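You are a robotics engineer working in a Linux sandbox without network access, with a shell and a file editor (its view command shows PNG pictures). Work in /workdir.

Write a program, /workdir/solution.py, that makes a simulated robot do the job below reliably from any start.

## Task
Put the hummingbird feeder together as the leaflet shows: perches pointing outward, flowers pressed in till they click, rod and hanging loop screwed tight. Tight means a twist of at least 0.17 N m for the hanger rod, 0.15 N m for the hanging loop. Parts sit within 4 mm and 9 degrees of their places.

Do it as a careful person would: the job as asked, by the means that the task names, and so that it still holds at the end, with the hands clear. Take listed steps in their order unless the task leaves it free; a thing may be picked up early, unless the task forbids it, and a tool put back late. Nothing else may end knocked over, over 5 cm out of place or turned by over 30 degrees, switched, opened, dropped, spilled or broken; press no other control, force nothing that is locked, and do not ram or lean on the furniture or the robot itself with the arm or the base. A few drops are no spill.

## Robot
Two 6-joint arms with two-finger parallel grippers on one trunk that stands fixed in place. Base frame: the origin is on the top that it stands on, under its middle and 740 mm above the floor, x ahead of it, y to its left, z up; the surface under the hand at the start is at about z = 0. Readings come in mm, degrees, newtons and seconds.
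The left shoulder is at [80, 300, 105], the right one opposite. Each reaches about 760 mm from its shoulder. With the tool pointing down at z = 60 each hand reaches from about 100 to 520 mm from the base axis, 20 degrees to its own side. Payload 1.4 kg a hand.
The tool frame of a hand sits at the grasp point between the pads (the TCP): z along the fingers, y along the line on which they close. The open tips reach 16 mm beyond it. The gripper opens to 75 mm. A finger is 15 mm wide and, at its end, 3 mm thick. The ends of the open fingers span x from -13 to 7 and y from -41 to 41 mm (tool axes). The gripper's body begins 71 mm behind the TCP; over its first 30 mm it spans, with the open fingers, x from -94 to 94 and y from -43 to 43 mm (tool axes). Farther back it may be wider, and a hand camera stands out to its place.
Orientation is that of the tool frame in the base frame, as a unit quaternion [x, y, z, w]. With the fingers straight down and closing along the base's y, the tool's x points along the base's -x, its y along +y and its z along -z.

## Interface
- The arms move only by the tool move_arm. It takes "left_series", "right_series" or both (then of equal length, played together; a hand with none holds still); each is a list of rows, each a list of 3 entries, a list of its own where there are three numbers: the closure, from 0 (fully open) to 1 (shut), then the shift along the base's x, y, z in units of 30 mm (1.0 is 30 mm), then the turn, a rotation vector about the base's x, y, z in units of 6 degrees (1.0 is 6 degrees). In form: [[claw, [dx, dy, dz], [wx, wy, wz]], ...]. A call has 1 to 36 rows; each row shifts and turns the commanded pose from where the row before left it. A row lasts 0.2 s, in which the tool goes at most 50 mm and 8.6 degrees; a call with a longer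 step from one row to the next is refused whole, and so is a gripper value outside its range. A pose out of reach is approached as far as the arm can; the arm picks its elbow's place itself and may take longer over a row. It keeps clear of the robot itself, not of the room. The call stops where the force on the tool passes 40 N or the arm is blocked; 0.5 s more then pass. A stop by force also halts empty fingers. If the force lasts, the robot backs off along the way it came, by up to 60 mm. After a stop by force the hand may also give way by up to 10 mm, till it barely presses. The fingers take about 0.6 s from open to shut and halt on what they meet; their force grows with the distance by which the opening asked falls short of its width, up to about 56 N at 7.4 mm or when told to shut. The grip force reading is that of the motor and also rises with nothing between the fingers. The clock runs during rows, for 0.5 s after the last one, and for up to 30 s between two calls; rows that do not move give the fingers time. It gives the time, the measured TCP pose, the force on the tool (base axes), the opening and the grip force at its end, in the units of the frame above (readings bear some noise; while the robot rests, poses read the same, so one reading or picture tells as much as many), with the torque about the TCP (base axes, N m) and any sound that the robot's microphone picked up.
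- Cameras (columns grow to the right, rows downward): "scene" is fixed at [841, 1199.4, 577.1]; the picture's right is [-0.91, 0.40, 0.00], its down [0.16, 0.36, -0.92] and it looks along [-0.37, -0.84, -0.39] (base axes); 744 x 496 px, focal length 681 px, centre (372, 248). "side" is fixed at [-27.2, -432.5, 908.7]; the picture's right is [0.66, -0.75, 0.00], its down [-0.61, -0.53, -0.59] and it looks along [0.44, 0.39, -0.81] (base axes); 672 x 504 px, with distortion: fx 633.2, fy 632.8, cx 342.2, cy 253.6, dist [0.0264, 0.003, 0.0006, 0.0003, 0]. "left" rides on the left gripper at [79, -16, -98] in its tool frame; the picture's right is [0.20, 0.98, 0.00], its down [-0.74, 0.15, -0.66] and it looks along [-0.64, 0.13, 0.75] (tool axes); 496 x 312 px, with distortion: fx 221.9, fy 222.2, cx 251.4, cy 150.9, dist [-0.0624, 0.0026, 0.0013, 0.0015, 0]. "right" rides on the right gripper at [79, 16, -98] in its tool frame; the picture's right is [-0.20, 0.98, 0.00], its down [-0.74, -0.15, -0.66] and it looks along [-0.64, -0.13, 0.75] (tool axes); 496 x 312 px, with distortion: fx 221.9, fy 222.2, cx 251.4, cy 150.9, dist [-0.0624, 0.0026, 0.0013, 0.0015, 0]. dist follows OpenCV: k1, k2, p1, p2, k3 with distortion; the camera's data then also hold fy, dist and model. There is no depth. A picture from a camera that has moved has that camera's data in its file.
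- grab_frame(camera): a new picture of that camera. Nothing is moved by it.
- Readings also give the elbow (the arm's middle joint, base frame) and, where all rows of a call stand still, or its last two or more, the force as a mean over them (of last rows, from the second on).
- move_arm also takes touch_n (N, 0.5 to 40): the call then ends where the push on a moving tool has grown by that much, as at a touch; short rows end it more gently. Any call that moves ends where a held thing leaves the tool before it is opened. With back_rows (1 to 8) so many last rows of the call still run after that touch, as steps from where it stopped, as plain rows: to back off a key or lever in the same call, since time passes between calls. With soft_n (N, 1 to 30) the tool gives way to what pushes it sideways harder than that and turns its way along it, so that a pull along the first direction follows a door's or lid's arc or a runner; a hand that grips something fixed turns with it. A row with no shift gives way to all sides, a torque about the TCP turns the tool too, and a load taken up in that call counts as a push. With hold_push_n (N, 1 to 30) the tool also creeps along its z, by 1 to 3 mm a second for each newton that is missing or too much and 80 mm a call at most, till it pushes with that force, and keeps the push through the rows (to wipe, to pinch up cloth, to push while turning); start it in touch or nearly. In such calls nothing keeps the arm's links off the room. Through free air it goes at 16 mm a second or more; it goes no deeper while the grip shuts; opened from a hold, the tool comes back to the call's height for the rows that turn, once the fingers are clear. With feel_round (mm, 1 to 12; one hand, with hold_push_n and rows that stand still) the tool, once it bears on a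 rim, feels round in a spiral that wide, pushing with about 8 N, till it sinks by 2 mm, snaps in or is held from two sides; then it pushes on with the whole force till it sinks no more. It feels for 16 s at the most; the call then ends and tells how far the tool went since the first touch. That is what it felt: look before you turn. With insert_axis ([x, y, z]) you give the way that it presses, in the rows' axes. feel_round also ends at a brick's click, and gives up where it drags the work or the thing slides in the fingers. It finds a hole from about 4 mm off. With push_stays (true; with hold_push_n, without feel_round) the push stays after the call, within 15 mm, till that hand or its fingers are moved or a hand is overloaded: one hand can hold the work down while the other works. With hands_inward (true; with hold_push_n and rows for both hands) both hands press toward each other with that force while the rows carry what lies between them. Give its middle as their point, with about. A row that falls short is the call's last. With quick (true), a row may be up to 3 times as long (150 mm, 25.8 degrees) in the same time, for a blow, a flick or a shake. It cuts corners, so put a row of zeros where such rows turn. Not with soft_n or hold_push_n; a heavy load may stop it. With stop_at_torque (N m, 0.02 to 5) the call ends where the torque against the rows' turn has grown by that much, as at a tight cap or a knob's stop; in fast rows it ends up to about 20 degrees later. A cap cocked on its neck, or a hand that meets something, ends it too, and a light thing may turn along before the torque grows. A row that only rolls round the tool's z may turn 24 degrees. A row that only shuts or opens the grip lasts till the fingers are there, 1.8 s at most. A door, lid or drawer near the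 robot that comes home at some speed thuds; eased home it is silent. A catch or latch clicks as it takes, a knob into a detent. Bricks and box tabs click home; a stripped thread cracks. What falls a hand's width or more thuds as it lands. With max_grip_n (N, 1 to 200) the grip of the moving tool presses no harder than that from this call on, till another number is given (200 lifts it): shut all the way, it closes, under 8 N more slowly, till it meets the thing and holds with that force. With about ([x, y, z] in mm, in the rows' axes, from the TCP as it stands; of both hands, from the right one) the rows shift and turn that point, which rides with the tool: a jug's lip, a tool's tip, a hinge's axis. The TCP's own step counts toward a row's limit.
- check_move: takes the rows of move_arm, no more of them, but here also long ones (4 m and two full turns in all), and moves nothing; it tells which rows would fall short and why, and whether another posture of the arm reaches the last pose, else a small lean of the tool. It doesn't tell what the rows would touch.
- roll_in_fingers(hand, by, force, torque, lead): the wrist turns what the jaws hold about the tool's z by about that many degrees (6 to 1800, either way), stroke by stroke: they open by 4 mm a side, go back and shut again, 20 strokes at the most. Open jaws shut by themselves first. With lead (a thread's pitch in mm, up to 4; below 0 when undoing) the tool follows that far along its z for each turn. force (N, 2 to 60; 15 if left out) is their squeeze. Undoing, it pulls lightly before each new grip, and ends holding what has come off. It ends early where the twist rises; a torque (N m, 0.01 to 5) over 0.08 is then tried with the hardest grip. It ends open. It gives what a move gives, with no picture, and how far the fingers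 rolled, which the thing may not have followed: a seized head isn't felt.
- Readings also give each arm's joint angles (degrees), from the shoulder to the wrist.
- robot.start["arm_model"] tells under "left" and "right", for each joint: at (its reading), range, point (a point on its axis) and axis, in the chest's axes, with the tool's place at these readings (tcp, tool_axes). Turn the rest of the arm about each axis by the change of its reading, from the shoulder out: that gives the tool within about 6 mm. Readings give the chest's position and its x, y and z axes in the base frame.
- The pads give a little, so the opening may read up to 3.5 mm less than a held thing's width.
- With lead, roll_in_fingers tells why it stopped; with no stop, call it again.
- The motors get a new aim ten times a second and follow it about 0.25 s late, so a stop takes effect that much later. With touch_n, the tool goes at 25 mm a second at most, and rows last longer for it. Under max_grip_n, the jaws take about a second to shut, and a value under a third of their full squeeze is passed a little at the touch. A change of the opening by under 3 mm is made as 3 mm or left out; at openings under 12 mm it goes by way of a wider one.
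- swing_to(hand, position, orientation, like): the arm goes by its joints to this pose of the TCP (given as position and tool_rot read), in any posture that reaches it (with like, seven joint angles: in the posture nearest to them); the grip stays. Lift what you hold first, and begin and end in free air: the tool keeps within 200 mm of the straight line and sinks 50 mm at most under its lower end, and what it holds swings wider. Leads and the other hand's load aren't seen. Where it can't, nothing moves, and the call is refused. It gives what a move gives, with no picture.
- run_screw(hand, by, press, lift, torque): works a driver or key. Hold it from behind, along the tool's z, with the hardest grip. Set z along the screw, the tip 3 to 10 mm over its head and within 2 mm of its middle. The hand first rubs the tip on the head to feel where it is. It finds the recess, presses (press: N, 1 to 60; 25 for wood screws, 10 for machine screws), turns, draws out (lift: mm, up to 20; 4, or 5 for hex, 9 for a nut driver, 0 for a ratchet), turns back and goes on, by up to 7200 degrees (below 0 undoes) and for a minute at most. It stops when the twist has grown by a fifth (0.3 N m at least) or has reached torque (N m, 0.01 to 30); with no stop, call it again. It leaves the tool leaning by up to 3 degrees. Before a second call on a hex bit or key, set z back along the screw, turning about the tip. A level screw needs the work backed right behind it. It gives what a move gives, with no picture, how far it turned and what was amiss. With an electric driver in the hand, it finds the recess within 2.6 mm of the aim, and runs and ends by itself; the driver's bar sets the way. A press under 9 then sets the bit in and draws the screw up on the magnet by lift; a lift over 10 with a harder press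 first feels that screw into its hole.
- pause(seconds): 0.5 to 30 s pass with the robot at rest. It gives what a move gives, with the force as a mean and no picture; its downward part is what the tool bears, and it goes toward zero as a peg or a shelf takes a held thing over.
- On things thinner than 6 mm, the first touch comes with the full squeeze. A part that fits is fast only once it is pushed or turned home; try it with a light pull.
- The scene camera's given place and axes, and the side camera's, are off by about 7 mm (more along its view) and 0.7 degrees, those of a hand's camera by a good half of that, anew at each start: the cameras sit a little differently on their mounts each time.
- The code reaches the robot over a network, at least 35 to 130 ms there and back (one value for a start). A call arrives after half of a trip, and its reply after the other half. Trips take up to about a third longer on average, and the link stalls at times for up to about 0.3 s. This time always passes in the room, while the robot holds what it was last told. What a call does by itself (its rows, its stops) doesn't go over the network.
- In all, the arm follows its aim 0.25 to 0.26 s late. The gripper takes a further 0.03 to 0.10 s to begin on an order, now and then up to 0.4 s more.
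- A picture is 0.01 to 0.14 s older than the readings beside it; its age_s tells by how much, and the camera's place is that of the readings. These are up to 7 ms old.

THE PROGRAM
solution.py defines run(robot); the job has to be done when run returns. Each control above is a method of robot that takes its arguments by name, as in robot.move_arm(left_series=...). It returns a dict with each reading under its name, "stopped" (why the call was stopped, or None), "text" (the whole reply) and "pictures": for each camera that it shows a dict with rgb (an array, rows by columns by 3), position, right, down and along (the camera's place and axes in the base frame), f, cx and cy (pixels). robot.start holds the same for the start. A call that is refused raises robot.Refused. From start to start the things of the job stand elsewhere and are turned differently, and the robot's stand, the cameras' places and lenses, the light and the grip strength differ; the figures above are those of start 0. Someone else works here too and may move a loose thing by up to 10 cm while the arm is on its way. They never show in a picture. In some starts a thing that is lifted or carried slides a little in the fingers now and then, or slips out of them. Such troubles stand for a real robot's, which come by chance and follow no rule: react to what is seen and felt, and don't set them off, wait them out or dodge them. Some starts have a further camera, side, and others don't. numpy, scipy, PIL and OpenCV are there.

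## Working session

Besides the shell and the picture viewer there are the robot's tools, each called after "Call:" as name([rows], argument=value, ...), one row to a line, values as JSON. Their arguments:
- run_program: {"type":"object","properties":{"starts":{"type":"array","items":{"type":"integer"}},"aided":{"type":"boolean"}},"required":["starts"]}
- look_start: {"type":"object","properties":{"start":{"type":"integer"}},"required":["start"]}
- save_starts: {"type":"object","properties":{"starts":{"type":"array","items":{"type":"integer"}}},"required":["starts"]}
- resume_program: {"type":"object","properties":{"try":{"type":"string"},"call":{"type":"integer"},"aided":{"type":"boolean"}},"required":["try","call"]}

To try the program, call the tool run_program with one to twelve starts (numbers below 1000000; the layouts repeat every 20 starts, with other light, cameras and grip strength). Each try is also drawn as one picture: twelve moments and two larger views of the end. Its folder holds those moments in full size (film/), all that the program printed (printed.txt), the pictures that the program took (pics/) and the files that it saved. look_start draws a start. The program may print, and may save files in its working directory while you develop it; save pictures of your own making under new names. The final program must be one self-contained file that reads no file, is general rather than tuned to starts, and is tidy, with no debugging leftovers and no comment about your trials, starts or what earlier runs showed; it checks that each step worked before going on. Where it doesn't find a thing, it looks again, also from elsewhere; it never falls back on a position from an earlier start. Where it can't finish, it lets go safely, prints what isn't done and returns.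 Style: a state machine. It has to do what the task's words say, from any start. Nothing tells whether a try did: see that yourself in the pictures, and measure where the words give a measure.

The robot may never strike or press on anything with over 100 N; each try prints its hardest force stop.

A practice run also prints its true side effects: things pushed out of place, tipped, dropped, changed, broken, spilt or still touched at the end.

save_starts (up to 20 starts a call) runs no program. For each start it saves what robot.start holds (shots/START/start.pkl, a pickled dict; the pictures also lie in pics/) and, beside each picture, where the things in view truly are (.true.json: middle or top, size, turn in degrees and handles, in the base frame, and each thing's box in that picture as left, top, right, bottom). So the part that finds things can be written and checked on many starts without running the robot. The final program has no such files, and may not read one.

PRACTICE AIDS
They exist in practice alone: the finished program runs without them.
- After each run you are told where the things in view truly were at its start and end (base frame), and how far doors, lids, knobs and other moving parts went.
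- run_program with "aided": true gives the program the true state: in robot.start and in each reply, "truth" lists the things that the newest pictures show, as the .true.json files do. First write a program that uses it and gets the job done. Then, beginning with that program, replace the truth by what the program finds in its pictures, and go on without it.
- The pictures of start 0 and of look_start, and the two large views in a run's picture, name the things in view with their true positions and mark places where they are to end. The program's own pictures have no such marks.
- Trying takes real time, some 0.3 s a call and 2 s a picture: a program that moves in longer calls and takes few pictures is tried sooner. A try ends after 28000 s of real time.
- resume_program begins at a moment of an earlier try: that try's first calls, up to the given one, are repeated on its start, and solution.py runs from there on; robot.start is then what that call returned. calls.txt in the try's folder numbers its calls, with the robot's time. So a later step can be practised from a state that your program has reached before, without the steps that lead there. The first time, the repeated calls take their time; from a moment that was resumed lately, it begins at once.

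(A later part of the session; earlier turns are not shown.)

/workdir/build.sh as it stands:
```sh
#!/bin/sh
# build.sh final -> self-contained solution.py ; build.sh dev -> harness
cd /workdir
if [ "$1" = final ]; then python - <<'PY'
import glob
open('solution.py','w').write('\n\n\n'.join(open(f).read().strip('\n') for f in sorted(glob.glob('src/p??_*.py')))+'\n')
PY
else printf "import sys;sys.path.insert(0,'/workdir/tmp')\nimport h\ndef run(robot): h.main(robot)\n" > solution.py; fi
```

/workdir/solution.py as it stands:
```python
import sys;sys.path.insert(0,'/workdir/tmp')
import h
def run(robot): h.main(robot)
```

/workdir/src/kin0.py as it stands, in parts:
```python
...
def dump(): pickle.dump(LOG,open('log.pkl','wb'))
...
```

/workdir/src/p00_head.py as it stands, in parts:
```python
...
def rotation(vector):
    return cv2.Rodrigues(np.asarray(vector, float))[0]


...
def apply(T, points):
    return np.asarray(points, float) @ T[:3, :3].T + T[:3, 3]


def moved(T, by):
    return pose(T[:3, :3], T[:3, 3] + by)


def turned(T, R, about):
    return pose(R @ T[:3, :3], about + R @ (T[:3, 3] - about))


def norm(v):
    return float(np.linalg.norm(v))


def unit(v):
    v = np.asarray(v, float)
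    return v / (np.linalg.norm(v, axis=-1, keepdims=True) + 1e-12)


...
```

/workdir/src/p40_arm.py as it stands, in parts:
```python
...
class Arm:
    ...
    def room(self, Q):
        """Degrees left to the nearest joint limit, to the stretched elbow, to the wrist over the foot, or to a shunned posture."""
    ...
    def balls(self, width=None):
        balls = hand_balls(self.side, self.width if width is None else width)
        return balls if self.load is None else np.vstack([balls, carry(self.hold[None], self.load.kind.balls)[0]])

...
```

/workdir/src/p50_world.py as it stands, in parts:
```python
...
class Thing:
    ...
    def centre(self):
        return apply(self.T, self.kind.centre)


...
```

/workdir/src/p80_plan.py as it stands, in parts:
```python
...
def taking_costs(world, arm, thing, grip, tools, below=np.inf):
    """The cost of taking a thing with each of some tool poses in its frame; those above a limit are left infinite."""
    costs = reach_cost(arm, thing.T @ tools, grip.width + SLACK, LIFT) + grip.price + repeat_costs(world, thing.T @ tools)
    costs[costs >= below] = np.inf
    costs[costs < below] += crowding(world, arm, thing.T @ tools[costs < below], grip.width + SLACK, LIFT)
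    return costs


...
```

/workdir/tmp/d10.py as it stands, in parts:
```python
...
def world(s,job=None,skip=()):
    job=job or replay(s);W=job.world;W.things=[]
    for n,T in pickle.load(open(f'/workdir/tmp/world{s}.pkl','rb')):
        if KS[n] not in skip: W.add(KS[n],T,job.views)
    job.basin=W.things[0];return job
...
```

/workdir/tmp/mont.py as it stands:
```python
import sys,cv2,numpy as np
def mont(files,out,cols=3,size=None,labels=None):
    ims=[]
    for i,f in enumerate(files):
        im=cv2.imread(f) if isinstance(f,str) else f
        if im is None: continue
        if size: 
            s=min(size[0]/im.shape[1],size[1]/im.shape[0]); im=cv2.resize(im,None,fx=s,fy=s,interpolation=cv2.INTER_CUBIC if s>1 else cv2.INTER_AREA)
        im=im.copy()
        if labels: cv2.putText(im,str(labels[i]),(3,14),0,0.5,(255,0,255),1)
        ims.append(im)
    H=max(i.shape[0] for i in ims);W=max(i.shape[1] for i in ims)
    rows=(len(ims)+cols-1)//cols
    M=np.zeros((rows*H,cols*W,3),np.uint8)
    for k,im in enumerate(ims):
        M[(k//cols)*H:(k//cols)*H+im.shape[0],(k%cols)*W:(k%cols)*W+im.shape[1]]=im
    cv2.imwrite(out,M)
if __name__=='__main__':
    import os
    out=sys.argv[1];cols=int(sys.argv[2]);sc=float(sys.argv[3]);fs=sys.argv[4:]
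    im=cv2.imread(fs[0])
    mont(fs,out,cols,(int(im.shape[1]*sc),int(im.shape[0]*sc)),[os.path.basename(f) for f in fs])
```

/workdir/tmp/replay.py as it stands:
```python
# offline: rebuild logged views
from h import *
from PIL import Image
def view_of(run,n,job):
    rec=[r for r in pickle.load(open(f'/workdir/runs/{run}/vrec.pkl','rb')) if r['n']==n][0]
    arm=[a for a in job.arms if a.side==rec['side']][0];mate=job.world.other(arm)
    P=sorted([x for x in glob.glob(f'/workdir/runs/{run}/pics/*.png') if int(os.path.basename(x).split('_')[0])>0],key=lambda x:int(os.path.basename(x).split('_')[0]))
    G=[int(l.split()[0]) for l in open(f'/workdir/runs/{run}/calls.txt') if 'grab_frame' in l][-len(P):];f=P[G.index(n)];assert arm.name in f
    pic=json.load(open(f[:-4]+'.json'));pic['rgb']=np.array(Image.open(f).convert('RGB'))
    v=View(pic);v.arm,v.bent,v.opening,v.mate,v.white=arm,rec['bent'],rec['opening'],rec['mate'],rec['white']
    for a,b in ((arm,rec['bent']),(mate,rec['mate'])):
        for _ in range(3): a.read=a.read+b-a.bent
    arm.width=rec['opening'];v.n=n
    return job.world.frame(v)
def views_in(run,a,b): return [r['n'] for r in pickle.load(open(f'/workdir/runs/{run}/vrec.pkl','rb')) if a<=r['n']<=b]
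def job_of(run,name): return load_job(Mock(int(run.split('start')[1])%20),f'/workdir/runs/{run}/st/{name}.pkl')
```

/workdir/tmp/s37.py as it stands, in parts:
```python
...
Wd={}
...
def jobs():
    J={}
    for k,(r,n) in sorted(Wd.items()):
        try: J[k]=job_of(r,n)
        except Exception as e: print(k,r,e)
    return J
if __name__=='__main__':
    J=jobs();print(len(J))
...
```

View /workdir/tmp/o.png

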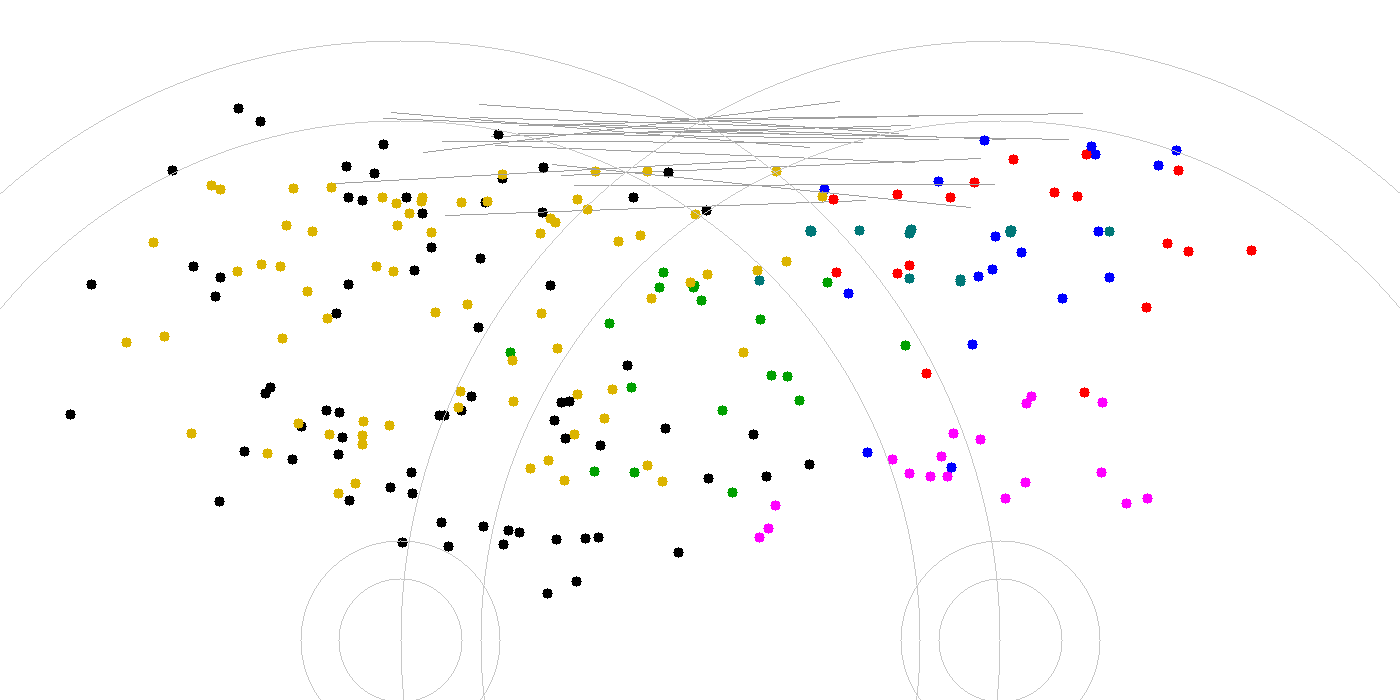

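```bash
cd /workdir/tmp; cat > s38.py <<'E'
from s37 import *
import dev
J=jobs();rng=np.random.default_rng(1)
def cases(reps=3):
    for k,j in J.items():
        W=j.world
        for th in [t for t in W.things if t.kind in(PERCH,FLOWER,LOOP,MOAT,COVER)]:
            T0=th.T.copy()
            for r in range(reps):
                for _ in range(30):
                    c=apply(T0,th.kind.centre);T=moved(turned(T0,rz(rng.uniform(0,6.28)),c),np.r_[rng.uniform(-35,35,2),0]);c=apply(T,th.kind.centre)
                    V=apply(T,th.kind.balls[:,:3]);d=min(norm(c[:2]-a.foot) for a in j.arms)
                    if W.room(V,[th]).min()>12 and 95<d<555 and c[0]>100: break
                else: continue
                th.T=T;yield k,j,th
            th.T=T0
def best(j,th,grips): return min([taking_costs(j.world,a,th,g,g.tools).min() for a in j.arms for g in grips],default=np.inf)
if __name__=='__main__':
    bad=[];N={}
    for k,j,th in cases():
        N[th.kind.name]=N.get(th.kind.name,0)+1
        if best(j,th,FIRM_GRIPS[th.kind])==np.inf and best(j,th,LOOSE_GRIPS.get(th.kind,[]))==np.inf:
            bad.append((k,j.world.things.index(th),th.T.copy()));print(k,th.kind.name,th.centre.round(),th.T[2,:3].round(1),'room %.0f'%j.world.room(th.centre[None],[th])[0])
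    print(N,len(bad));pickle.dump(bad,open('bad38.pkl','wb'))
E
time python s38.py
```

```text
6 loop [ 568. -410.    7.] [-0.1 -1.  -0.2] room 74
8 perch [553. 525.   6.] [-0.6 -0.   0.8] room 108
9 perch [442. 585.   5.] [-0.6 -0.   0.8] room 81
18 cover [ 226. -367.   10.] [-0. -0. -1.] room 117
18 cover [ 204. -383.   10.] [-0. -0. -1.] room 104
18 cover [ 196. -393.   10.] [-0. -0. -1.] room 98
18 perch [576. 177.   6.] [-0.6  0.   0.8] room 48
18 loop [ 588. -405.    8.] [ 0.2  1.  -0.2] room 96
{'cover': 54, 'flower': 213, 'moat': 52, 'loop': 50, 'perch': 214} 8
real	0m29.727s
user	0m29.580s
sys	0m0.147s
```

```bash
cd /workdir/tmp; python -c "
from s37 import *
print(Wd[18])"; cat > s39.py <<'E'
from s38 import *
bad=[];N=0
for k,j,th in cases(20):
    if th.kind in(FLOWER,COVER) : continue
    N+=1
    if best(j,th,FIRM_GRIPS[th.kind])==np.inf and best(j,th,LOOSE_GRIPS.get(th.kind,[]))==np.inf: bad.append((k,j.world.things.index(th),th.T.copy()))
print(N,len(bad));pickle.dump(bad,open('bad38.pkl','wb'))
E
time python s39.py
cat > s40.py <<'E'
from s38 import *
import copy
bad=pickle.load(open('bad38.pkl','rb'))
def skewed(g,angs,axes):
    h=copy.copy(g);L=[]
    for t in g.tools:
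        sp=np.array(g.spot,float)
        for v in axes:
            for a in angs: L.append(turned(t,rotation(t[:3,:3]@unit(v)*a*DEG),sp))
    h.tools=np.array(L);return h
opts={'z12':((-12,12),[(0,0,1)]),'x12':((-12,12),[(1,0,0)]),'all12':((-12,12),[(0,0,1),(1,0,0),(1,0,1),(1,0,-1)]),'all20':((-20,-10,10,20),[(0,0,1),(1,0,0),(1,0,1),(1,0,-1)]),'y':((-3.75,),[(0,1,0)])}
G={(k,o):[skewed(g,*v) for g in FIRM_GRIPS[k][:1]] for k in(PERCH,LOOP,MOAT) for o,v in opts.items()}
tot={o:0 for o in opts}
for k,i,T in bad:
    j=J[k];th=j.world.things[i];T0=th.T;th.T=T
    r={o:best(j,th,G[th.kind,o]) for o in opts}
    for o in opts: tot[o]+=r[o]<np.inf
    print(k,th.kind.name,th.centre.round(),th.T[2,:3].round(1),'d %.0f'%min(norm(th.centre[:2]-a.foot) for a in j.arms),'room %.0f'%j.world.room(th.centre[None],[th])[0],' '.join('%s:%.0f'%kv for kv in r.items()));th.T=T0
print(tot,len(bad))
E
time python s40.py
```

```text
('053_start98', '78_choose_site')
2102 35
0 perch [569. 485.   5.] [-0.6  0.   0.8] d 542 room 146 z12:5 x12:2 all12:2 all20:2 y:inf
0 perch [587. 435.   5.] [-0.6  0.   0.8] d 544 room 129 z12:inf x12:4 all12:4 all20:2 y:inf
0 perch [561. 486.   5.] [-0.6  0.   0.8] d 534 room 139 z12:inf x12:3 all12:3 all20:2 y:inf
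0 perch [571. 476.   5.] [-0.6  0.   0.8] d 541 room 143 z12:inf x12:2 all12:2 all20:2 y:inf
3 perch [170. 283.   5.] [-0.6 -0.   0.8] d 112 room 50 z12:2 x12:2 all12:2 all20:2 y:7
3 perch [161. 278.   5.] [-0.6 -0.   0.8] d 104 room 42 z12:2 x12:2 all12:2 all20:2 y:inf
3 perch [164. 273.   5.] [-0.6 -0.   0.8] d 107 room 45 z12:4 x12:8 all12:3 all20:3 y:inf
4 loop [ 560. -437.    8.] [ 0.1  1.  -0.2] d 518 room 64 z12:4 x12:inf all12:2 all20:2 y:inf
4 loop [ 563. -493.    8.] [ 0.1  1.  -0.2] d 539 room 77 z12:inf x12:inf all12:3 all20:2 y:inf
4 loop [ 549. -437.    8.] [ 0.1  1.  -0.2] d 508 room 54 z12:3 x12:4 all12:2 all20:2 y:inf
5 perch [147. 240.   5.] [-0.6  0.   0.8] d 105 room 43 z12:3 x12:6 all12:3 all20:2 y:inf
6 loop [ 579. -427.    7.] [-0.1 -1.  -0.2] d 534 room 84 z12:3 x12:3 all12:2 all20:2 y:inf
6 perch [515. 158.   5.] [-0.6 -0.   0.8] d 477 room 47 z12:3 x12:1 all12:1 all20:1 y:inf
7 perch [560. 366.   5.] [-0.6 -0.   0.8] d 505 room 105 z12:3 x12:1 all12:1 all20:2 y:inf
8 perch [524. 372.   5.] [-0.6 -0.   0.8] d 469 room 50 z12:3 x12:1 all12:1 all20:1 y:inf
8 perch [537. 362.   5.] [-0.6 -0.   0.8] d 481 room 67 z12:inf x12:1 all12:1 all20:2 y:inf
8 perch [512. 522.   6.] [-0.6 -0.   0.8] d 504 room 67 z12:inf x12:2 all12:2 all20:2 y:inf
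8 perch [536. 562.   6.] [-0.6 -0.   0.8] d 544 room 105 z12:inf x12:inf all12:inf all20:3 y:inf
9 perch [536. 259.   6.] [-0.6 -0.   0.8] d 478 room 40 z12:inf x12:2 all12:2 all20:2 y:inf
9 perch [442. 621.   5.] [-0.6 -0.   0.8] d 499 room 117 z12:inf x12:2 all12:2 all20:2 y:inf
11 perch [160. 286.   6.] [-0.6 -0.   0.8] d 101 room 39 z12:4 x12:inf all12:4 all20:4 y:inf
11 perch [541. 300.   6.] [-0.6  0.   0.8] d 481 room 40 z12:3 x12:4 all12:3 all20:3 y:5
11 perch [557. 361.   6.] [-0.6  0.   0.8] d 501 room 100 z12:inf x12:2 all12:2 all20:2 y:inf
11 perch [557. 306.   6.] [-0.6  0.   0.8] d 497 room 45 z12:5 x12:2 all12:2 all20:2 y:inf
11 perch [522. 314.   6.] [-0.6  0.   0.8] d 462 room 54 z12:2 x12:1 all12:1 all20:1 y:4
11 perch [526. 343.   6.] [-0.6  0.   0.8] d 468 room 83 z12:inf x12:1 all12:1 all20:1 y:inf
13 perch [541.  47.   6.] [-0.6 -0.   0.8] d 544 room 36 z12:inf x12:3 all12:3 all20:2 y:inf
13 perch [540.  60.   6.] [-0.6 -0.   0.8] d 536 room 42 z12:8 x12:2 all12:2 all20:2 y:8
13 loop [ 573. -502.    8.] [ 0.1  1.  -0.2] d 551 room 78 z12:5 x12:inf all12:4 all20:4 y:inf
14 perch [573. 447.   6.] [-0.6 -0.   0.8] d 534 room 116 z12:inf x12:3 all12:3 all20:2 y:inf
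14 perch [545. 436.   6.] [-0.6 -0.   0.8] d 504 room 98 z12:3 x12:1 all12:1 all20:1 y:inf
14 perch [553. 452.   6.] [-0.6 -0.   0.8] d 516 room 106 z12:inf x12:2 all12:2 all20:2 y:inf
14 perch [579. 418.   6.] [-0.6 -0.   0.8] d 533 room 87 z12:inf x12:3 all12:3 all20:2 y:inf
18 perch [556. 207.   6.] [-0.6  0.   0.8] d 505 room 78 z12:3 x12:1 all12:1 all20:2 y:inf
18 loop [ 574. -411.    8.] [ 0.2  1.  -0.2] d 526 room 82 z12:2 x12:2 all12:2 all20:2 y:inf
{'z12': np.int64(20), 'x12': np.int64(30), 'all12': np.int64(34), 'all20': np.int64(35), 'y': np.int64(4)} 35
real	1m13.532s
user	1m12.327s
sys	0m0.130s

real	0m7.336s
user	0m8.206s
sys	0m0.197s
```

```bash
cd /workdir && ls src && wc -l src/* && cat build.sh && cat src/p80*
```

```text
__pycache__
e0.py
e1.py
e2.py
e3.py
e4.py
kin0.py
p00_head.py
p10_mesh.py
p15_parts.py
p20_view.py
p30_body.py
p40_arm.py
p50_world.py
p60_calib.py
p70_find.py
p75_feeder.py
p80_plan.py
p90_job.py
      0 src/__pycache__
     19 src/e0.py
     43 src/e1.py
     55 src/e2.py
     39 src/e3.py
     43 src/e4.py
     89 src/kin0.py
    114 src/p00_head.py
     98 src/p10_mesh.py
     45 src/p15_parts.py
    321 src/p20_view.py
    130 src/p30_body.py
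    230 src/p40_arm.py
    229 src/p50_world.py
    141 src/p60_calib.py
    314 src/p70_find.py
    106 src/p75_feeder.py
    269 src/p80_plan.py
    659 src/p90_job.py
   2944 totalwc: src/__pycache__: Is a directory
```

```bash
cd /workdir && cat tmp/s40.py; echo ------; cat tmp/s38.py; echo -----; cat tmp/ed.py
```

```text
from s38 import *
import copy
bad=pickle.load(open('bad38.pkl','rb'))
def skewed(g,angs,axes):
    h=copy.copy(g);L=[]
    for t in g.tools:
        sp=np.array(g.spot,float)
        for v in axes:
            for a in angs: L.append(turned(t,rotation(t[:3,:3]@unit(v)*a*DEG),sp))
    h.tools=np.array(L);return h
opts={'z12':((-12,12),[(0,0,1)]),'x12':((-12,12),[(1,0,0)]),'all12':((-12,12),[(0,0,1),(1,0,0),(1,0,1),(1,0,-1)]),'all20':((-20,-10,10,20),[(0,0,1),(1,0,0),(1,0,1),(1,0,-1)]),'y':((-3.75,),[(0,1,0)])}
G={(k,o):[skewed(g,*v) for g in FIRM_GRIPS[k][:1]] for k in(PERCH,LOOP,MOAT) for o,v in opts.items()}
tot={o:0 for o in opts}
for k,i,T in bad:
    j=J[k];th=j.world.things[i];T0=th.T;th.T=T
    r={o:best(j,th,G[th.kind,o]) for o in opts}
    for o in opts: tot[o]+=r[o]<np.inf
    print(k,th.kind.name,th.centre.round(),th.T[2,:3].round(1),'d %.0f'%min(norm(th.centre[:2]-a.foot) for a in j.arms),'room %.0f'%j.world.room(th.centre[None],[th])[0],' '.join('%s:%.0f'%kv for kv in r.items()));th.T=T0
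print(tot,len(bad))
------
from s37 import *
import dev
J=jobs();rng=np.random.default_rng(1)
def cases(reps=3):
    for k,j in J.items():
        W=j.world
        for th in [t for t in W.things if t.kind in(PERCH,FLOWER,LOOP,MOAT,COVER)]:
            T0=th.T.copy()
            for r in range(reps):
                for _ in range(30):
                    c=apply(T0,th.kind.centre);T=moved(turned(T0,rz(rng.uniform(0,6.28)),c),np.r_[rng.uniform(-35,35,2),0]);c=apply(T,th.kind.centre)
                    V=apply(T,th.kind.balls[:,:3]);d=min(norm(c[:2]-a.foot) for a in j.arms)
                    if W.room(V,[th]).min()>12 and 95<d<555 and c[0]>100: break
                else: continue
                th.T=T;yield k,j,th
            th.T=T0
def best(j,th,grips): return min([taking_costs(j.world,a,th,g,g.tools).min() for a in j.arms for g in grips],default=np.inf)
if __name__=='__main__':
    bad=[];N={}
    for k,j,th in cases():
        N[th.kind.name]=N.get(th.kind.name,0)+1
        if best(j,th,FIRM_GRIPS[th.kind])==np.inf and best(j,th,LOOSE_GRIPS.get(th.kind,[]))==np.inf:
            bad.append((k,j.world.things.index(th),th.T.copy()));print(k,th.kind.name,th.centre.round(),th.T[2,:3].round(1),'room %.0f'%j.world.room(th.centre[None],[th])[0])
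    print(N,len(bad));pickle.dump(bad,open('bad38.pkl','wb'))
-----
def sub(p,*pairs):
    p='/workdir/src/'+p;import glob;p=glob.glob(p+'*')[0];s=open(p).read()
    for a,b in zip(pairs[::2],pairs[1::2]):
        assert s.count(a)==1,(s.count(a),a)
        s=s.replace(a,b)
    open(p,'w').write(s)
def body(p,start,end,new):
    import glob;p=glob.glob('/workdir/src/'+p+'*')[0];s=open(p).read()
    a=s.index(start);b=s.index(end,a+1) if end else len(s)
    open(p,'w').write(s[:a]+new+s[b:])
```

```bash
cd /workdir && cat build.sh && cat src/p80*
```

```text
#!/bin/sh
# build.sh final -> self-contained solution.py ; build.sh dev -> harness
cd /workdir
if [ "$1" = final ]; then python - <<'PY'
import glob
open('solution.py','w').write('\n\n\n'.join(open(f).read().strip('\n') for f in sorted(glob.glob('src/p??_*.py')))+'\n')
PY
else printf "import sys;sys.path.insert(0,'/workdir/tmp')\nimport h\ndef run(robot): h.main(robot)\n" > solution.py; fi
# ---------------------------------------------------------------- choosing how to hold and where to put
def jaws_at(depth):
    """The tool's pose in the frame of the spot that its pads hold, so deep beyond the TCP."""
    return shift(1 + 0.4 * (9 - depth), 0, -depth)


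class Grip:
    """All ways to hold a part at one spot across some directions about an axis, as tool poses in the part's frame.

    The hand leans from that axis by an angle between two leans; a positive one lifts its camera."""

    def __init__(self, kind, spot, across, width, depth=9.0, squeeze=25, leans=(-180, 180), price=0.0, axis=UP):
        self.spot, self.width, self.squeeze, self.price = spot, width, squeeze, price
        self.axis, self.flat = axis, len(across) <= 4
        pitches = spins(1, np.arange(leans[0], leans[1] + 0.1, 7.5) * DEG)
        tools = np.vstack([pose(align(UP, axis) @ rz(a * DEG) @ DOWNWARD, spot) @ pitches @ jaws_at(depth) for a in across])
        balls = carry(tools, hand_balls(0, width + 5))
        self.tools = tools[(distance_to(kind.solids, balls[..., :3].reshape(-1, 3)).reshape(len(tools), -1) - balls[..., 3]).min(1) > 0.5]

    def squared(self, tool, hold):
        """A hold as the pads enforce it: the part is square to them and midway between them."""
        across = tool[:3, 1] if self.flat else np.cross(np.cross(self.axis, hold[1, :3]), self.axis)
        spot = apply(hold, self.spot)
        return shift(y=-spot[1]) @ turned(hold, align(hold[:3, :3] @ across, Y_AXIS), spot)

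    def play(self, T, closing):
        """How far a held part at pose T may be off: it can slide along the pads and swing round the line on which they close."""
        axis = T[:3, :3] @ self.axis
        return spread((2.5, 0.6, 2.5), (0.7, 8, 0.7) if self.flat else (3, 8, 1.5), np.c_[axis, closing, np.cross(axis, closing)])


ALL_ROUND = range(0, 360, 15)
FIRM_GRIPS = {BASIN: [Grip(BASIN, (0, 0, 42), (0, 90, 180, 270), 14, squeeze=45, leans=(-30, 30))],
              PERCH: [Grip(PERCH, (0, 0, 24), (0, 180), 13.3, squeeze=30), Grip(PERCH, (14.2, 0, 25.9), (90, 270), 41.4, 7, price=2)],
              COVER: [Grip(COVER, (0, 0, 14), ALL_ROUND, 33.5, squeeze=45, leans=(-45, 45))],
              FLOWER: [Grip(FLOWER, (0, 0, 16.6), ALL_ROUND, 30, 11.5, 50, leans=(-22.5, 60))],
              ROD: [Grip(ROD, (0, 0, 89), ALL_ROUND, 5.5, 7, 40, leans=(-37.5, 37.5)), Grip(ROD, (0, 0, 8), ALL_ROUND, 24.2, squeeze=50, price=2),
                    Grip(ROD, (0, 0, 42), ALL_ROUND, 7.5, 8, 45, price=2.5)],
              MOAT: [Grip(MOAT, (0, 0, 11), ALL_ROUND, 49.4, squeeze=45)],
              LOOP: [Grip(LOOP, (0, 0, 7), ALL_ROUND, 19.7, squeeze=40)]}
# Grips that do for laying a part down elsewhere, but not for putting it in.
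LOOSE_GRIPS = {PERCH: [Grip(PERCH, (32, y, 25.9), range(0, 360, 30), 5.7, price=4, axis=Y_AXIS * np.sign(y)) for y in (-14, 14)]
               + [Grip(PERCH, (0, 0, 5), (0, 90, 180, 270), 8, 11, 35, price=2)],
               FLOWER: [Grip(FLOWER, (0, 0, 16.6), ALL_ROUND, 30, 11.5, 50), Grip(FLOWER, (0, 0, 6), ALL_ROUND, 8, 11, price=1)],
               MOAT: [Grip(MOAT, (0, 23.2, 13), (0, 180), 3, leans=(-30, 30), price=6)],
               LOOP: [Grip(LOOP, (0, 0, 32.4), ALL_ROUND, 32.4, 11, 40, price=4, axis=Y_AXIS)]
               + [Grip(LOOP, (0, 0, 32.4) + ry(a * DEG) @ (0, 0, 13.65), (a, a + 180), 5.1, 11, 40, price=5, axis=Y_AXIS) for a in (-90, -45, 45, 90)]}
LIFT, SLACK = 35.0, 12.0   # how high a thing is lifted straight up; how much wider than it the jaws open
BASIN_WEIGHT = 11.0


def reach_cost(arm, tools, width, rise):
    """How awkward it is for an arm to come straight down to each of some tool poses, and to see there; infinite where it can't."""
    cost, balls = np.full(tools.shape[:-2], np.inf), hand_balls(arm.side, width)
    fair = tools[..., 2, 2] < -0.15
    fair[fair] = np.concatenate([(some[:, :3] @ balls[:, :3].T - balls[:, 3]).min(1) + some[:, 3] > 0.3
                                 for some in np.array_split(tools[..., 2, :][fair], fair.sum() // 2000 + 1)])
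    tools = tools[fair]
    room = np.minimum(arm.room(arm.reach(tools)), arm.room(arm.reach(shift(z=rise) @ tools)))
    lean, sight = np.arccos(-tools[:, 2, 2].clip(-1, 1)), tools[:, 2, :3] @ unit(arm.mount[:3, 3])
    awkward = 4 * np.exp(-np.maximum(room, 0) / 8) + (lean / (40 * DEG)) ** 2 + (np.maximum(0.55 - sight, 0) / 0.25) ** 2
    cost[fair] = np.where(room > 3, awkward, np.inf)
    return cost


def crowding(world, arm, tools, width, rise, skip=()):
    """How near an arm comes to things on the way down to each of some tool poses, as a cost."""
    if not len(tools):
        return np.zeros(0)
    room = [world.clearance(arm, arm.reach(shift(z=z) @ tools), hand_balls(arm.side, width), skip, False, 12) for z in (0, 4, 12, 22, rise)]
    return np.where(np.min(room, 0) > 0.3, 5 * np.exp(-np.maximum(np.min(room[1:], 0), 0) / 2.5), np.inf)


def fits(opening, width):
    """Whether the opening of shut fingers suits a width; the pads give a little."""
    return max(width - 5, width / 2) < opening < width + 3.5


def repeat_costs(world, tools):
    """A surcharge on tool poses like one that has failed; after two such failures they are ruled out."""
    count = np.zeros(len(tools))
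    for T in world.failed:
        count += (np.linalg.norm(tools[:, :3, 3] - T[:3, 3], axis=1) < 15) & ((tools[:, :3, :3] * T[:3, :3]).sum((1, 2)) > 1 + 2 * np.cos(25 * DEG))
    return np.where(count > 1, np.inf, 4 * count)


def taking_costs(world, arm, thing, grip, tools, below=np.inf):
    """The cost of taking a thing with each of some tool poses in its frame; those above a limit are left infinite."""
    costs = reach_cost(arm, thing.T @ tools, grip.width + SLACK, LIFT) + grip.price + repeat_costs(world, thing.T @ tools)
    costs[costs >= below] = np.inf
    costs[costs < below] += crowding(world, arm, thing.T @ tools[costs < below], grip.width + SLACK, LIFT)
    return costs


def cheapest_end(world, arm, thing, tools, prices, grip, rise):
    """The least cost of setting a thing down with the tool at one of some poses, each with its price, and that pose's index."""
    cost = reach_cost(arm, tools, grip.width + 8, rise) + prices
    order, best = np.argsort(cost)[:min(900, int(np.isfinite(cost).sum()))], (np.inf, None)
    for first in range(0, len(order), 100):
        batch = order[first:first + 100]
        if cost[batch[0]] > best[0] - 0.5:
            break
        total = cost[batch] + crowding(world, arm, tools[batch], grip.width + 8, rise, [thing])
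        best = min(best, (total.min(), batch[total.argmin()]), key=lambda pair: pair[0])
    return best


class Move:
    """An arm takes a thing with its tool at a pose in the thing's frame, and brings it to a goal."""

    def __init__(self, cost=np.inf, arm=None, thing=None, grip=None, tool=None, goal=None):
        self.cost, self.arm, self.thing, self.grip, self.tool, self.goal = cost, arm, thing, grip, tool, goal
        self.mounts = False   # whether the goal is the part's seat


def handiest(moves):
    return min(moves, key=lambda move: move.cost, default=Move())


def plan_move(world, thing, goals, prices=None, rise=LIFT, firm=True):
    """The handiest move of a thing to one of some goals, each with its price."""
    best, prices = Move(), np.zeros(len(goals)) if prices is None else prices
    order = np.argsort(prices)
    for arm, grip in itertools.product(world.arms, FIRM_GRIPS[thing.kind] + ([] if firm else LOOSE_GRIPS.get(thing.kind, []))):
        taking = taking_costs(world, arm, thing, grip, grip.tools, best.cost)
        tools, taking = grip.tools[taking < best.cost], taking[taking < best.cost]
        for some in np.array_split(order, len(goals) * len(tools) // 60000 + 1):
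            if len(tools) and len(some) and prices[some[0]] + taking.min() < best.cost - 0.5:
                cost, k = cheapest_end(world, arm, thing, (goals[some, None] @ tools).reshape(-1, 4, 4), (prices[some, None] + taking).ravel(), grip, rise)
                if cost < best.cost:
                    best = Move(cost, arm, thing, grip, tools[k % len(tools)], goals[some[k // len(tools)]])
    return best


def basin_sites(world, basin, own):
    """Poses for the basin that both arms reach well and that leave room all round, with their prices."""
    grid = np.array(list(itertools.product(np.arange(190, 440, 10), np.arange(-150, 151, 10))), float)
    sites = np.vstack([basin.T[None]] + [[pose(rz(heading(basin.T[:3, 0]) + turn * DEG), (x, y, 0)) for x, y in grid] for turn in range(-45, 45, 15)])
    perch = [(x, y, 0) for x, y in ((82, 10), (82, -10), (98, 18), (98, -18), (120, 0), (120, 22), (120, -22))]
    points = np.vstack([circle(r, 0, r // 3) for r in (12, 32, 52, 72)] + [apply(T, perch) for T in QUARTERS])
    points = points @ sites[:, :3, :3].transpose(0, 2, 1) + sites[:, None, :3, 3]
    room = sample(world.room(on_table(10), own).astype(np.float32), ((points[..., :2] - TABLE[0, 0]) / SPACING)[..., ::-1]).min(1)
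    prices = np.where(room > 6, 8 * np.exp(-np.maximum(room, 0) / 12), np.inf) + np.linalg.norm(sites[:, :2, 3] - basin.T[:2, 3], axis=1) / 400
    prices += (np.maximum(260 - sites[:, 0, 3], 0) / 40) ** 2
    for arm in world.arms:
        prices += (np.maximum(np.linalg.norm(sites[:, :2, 3] - arm.foot, axis=1) - 370, 0) / 35) ** 2
    prices[1:] += 1.5
    best = np.argsort(prices)[:30]
    return sites[best], prices[best]


def free_spots(world, thing):
    """Clear places on the table, not far from a thing: some that are handy for either arm, and one for both."""
    room = world.room(on_table(8), [thing]) - thing.kind.size
    clear = (room > 8) * (np.abs(TABLE[..., 1]) < 380) * (TABLE[..., 0] > 140) * (TABLE[..., 0] < 540)
    price = 6 * np.exp(-np.maximum(room, 0) / 25) + np.linalg.norm(TABLE - thing.centre[:2], axis=-1) / 250
    left, right = (((np.linalg.norm(TABLE - arm.foot, axis=-1) - 300) / 110) ** 2 for arm in world.arms)
    cells = [cell for far, count in ((left, 2), (right, 2), (2 * np.maximum(left, right), 1))
             for cell in peaks(clear / (1 + price + far), 90, 0, count)]
    return np.array([TABLE[cell] for cell in cells]).reshape(-1, 2)


def laid(kind, turns, spots, height):
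    """Poses of a part that is turned in some ways, with its lowest point at a height over some spots."""
    poses = turns.copy()
    poses[..., :2, 3] = -(poses[..., :2, :3] @ kind.centre)
    poses[..., 2, 3] = height - (poses[..., 2, :3] @ kind.mesh.V.T).min(-1)
    return np.array([shift(*spot) @ poses for spot in spots])


def lying(ups):
    """Turns about the vertical of a part that has each of some of its directions pointing up."""
    return (spins(2, np.arange(0, 360, 30) * DEG) @ np.array([pose(align(up, UP)) for up in ups])[:, None]).reshape(-1, 4, 4)


def onward_costs(world, thing, poses, goals, rise):
    """For poses in which a part might lie, the cost of the handiest move from there to a goal."""
    shape, poses = poses.shape[:-2], poses.reshape(-1, 4, 4)
    best = np.full(len(poses), np.inf)
    for arm, grip in itertools.product(world.arms, FIRM_GRIPS[thing.kind]):
        ends = goals[:, None] @ grip.tools
        cost = reach_cost(arm, ends, grip.width + 8, rise)
        ends, cost = ends[cost.argmin(0), np.arange(len(grip.tools))], cost.min(0) + grip.price
        cost[cost < np.inf] += crowding(world, arm, ends[cost < np.inf], grip.width + 8, rise, [thing])
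        cost = cost + reach_cost(arm, poses[:, None] @ grip.tools, grip.width + SLACK, LIFT)
        takes, cost = poses @ grip.tools[cost.argmin(1)], cost.min(1)
        cost[cost < np.inf] += crowding(world, arm, takes[cost < np.inf], grip.width + SLACK, LIFT, [thing])
        best = np.minimum(best, cost)
    return best.reshape(shape)


def handy_layouts(world, thing, goals, rise):
    """Ways to lay a part down so that it settles where one move takes it to a goal, with their prices."""
    kind, spots = thing.kind, free_spots(world, thing)
    rests = lying(kind.ups(kind.rests[:kind.handy]))
    tips = np.array([(0, 0, 0)] + [tip for share in (0.5, 1) for tip in circle(share * kind.steady * DEG, 0, 6)])
    poses = laid(kind, np.array([pose(rotation(tip)) @ rests for tip in tips]), spots, 1.5)
    settled = laid(kind, spins(2, np.array([-10, 10]) * DEG)[:, None] @ rests, spots, 0)
    prices = onward_costs(world, thing, settled, goals, rise).sum(1, keepdims=True) + 2.5 * np.linalg.norm(tips, axis=1)[:, None] / (kind.steady * DEG)
    return poses[prices < np.inf], prices[prices < np.inf]


def toppling(mesh):
    """For many directions that may point up when a part is let go: the one that does once it is at rest, and how far its weight sinks."""
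    corners, ups = mesh.V[mesh.F], spread_directions(3000)
    weight = np.average(corners.sum(1) / 4, 0, np.linalg.det(corners))
    height = ((weight - mesh.V) @ ups.T).max(0)
    away, near = cKDTree(ups).query(ups, 19)
    ends = near[np.arange(len(ups)), ((height[near] - height[:, None]) / (away + 1e-9)).argmin(1)]
    for _ in range(8):
        ends = ends[ends]
    return ups, ups[ends], height - height[ends]


def turned_layouts(world, thing):
    """Ways to lay a part down, priced by how handy the rests are that it may topple into, and by how hard it falls."""
    kind, now = thing.kind, thing.T[2, :3]
    starts, ends, falls = toppling(kind.mesh)
    unhandy = np.arccos(np.clip(ends @ kind.ups(kind.rests[:1]).T, -1, 1)).min(1) / DEG
    ups = np.vstack([now, kind.ups(kind.rests), spread_directions(400)])
    chances = np.exp((ups @ starts.T - 1) / (9 * DEG) ** 2)
    prices = 20 + chances @ (unhandy / 4 + falls / 2) / chances.sum(1)
    useful = (prices <= prices[0]) & (ups @ now > np.cos(115 * DEG))
    poses = laid(kind, lying(ups[useful]), free_spots(world, thing), 1.5)
    return poses.reshape(-1, 4, 4), np.tile(np.repeat(prices[useful], 12), len(poses))


def or_dropped(poses, prices):
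    """Adds the same poses a little higher up, for when the fingers reach below the part."""
    return np.vstack([poses, shift(z=7) @ poses]), np.r_[prices, prices + 1.5]


class Stroke:
    """Tool poses, 5 degrees apart and clockwise, through which an arm can turn a thing that stands on the feeder's axis."""

    def __init__(self, arm, headings, tool):
        self.arm, self.first, self.last, self.tool = arm, headings[0], headings[0] - 5 * DEG * (len(headings) - 1), tool

    def at(self, spot, headings):
        return shift(*spot) @ spins(2, np.atleast_1d(headings)) @ self.tool

    def start(self, facing):
        """Where to take hold of a flat thing that has this heading: in line with it, or as near as may be."""
        return self.first if facing is None else min(self.last + (facing - self.last - 0.3) % np.pi + 0.3, self.first)

    def now(self):
        """The heading at which the hand stands."""
        middle = (self.first + self.last) / 2
        return middle + wrap(heading((self.arm.pose @ inv(self.tool))[:3, 0]) - middle)

    def room(self, facing):
        """How far the hand can turn a thing that it takes in line."""
        room = self.first - self.last if facing is None else (facing - self.last) % np.pi
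        return room if room <= self.first - self.last else 0.0


def plan_strokes(world, spot, thread):
    strokes, headings = [], np.arange(180, -180, -5) * DEG
    for arm, lean in itertools.product(world.arms, thread.leans):
        tool = pose(ry(lean * DEG) @ DOWNWARD) @ jaws_at(thread.depth)
        tools = shift(*spot) @ spins(2, headings) @ tool
        fair = np.min([arm.room(arm.reach(shift(z=z) @ tools)) for z in (4, -7)], 0) > 4
        if fair.any():
            fair[fair] = world.clearance(arm, arm.reach(tools[fair]), hand_balls(arm.side, thread.opening), other=False, far=12) > 1
            for first in np.flatnonzero(fair & ~np.roll(fair, 1)):
                strokes.append(Stroke(arm, np.roll(headings, -first)[:np.roll(fair, -first).argmin()], tool))
    return strokes
```

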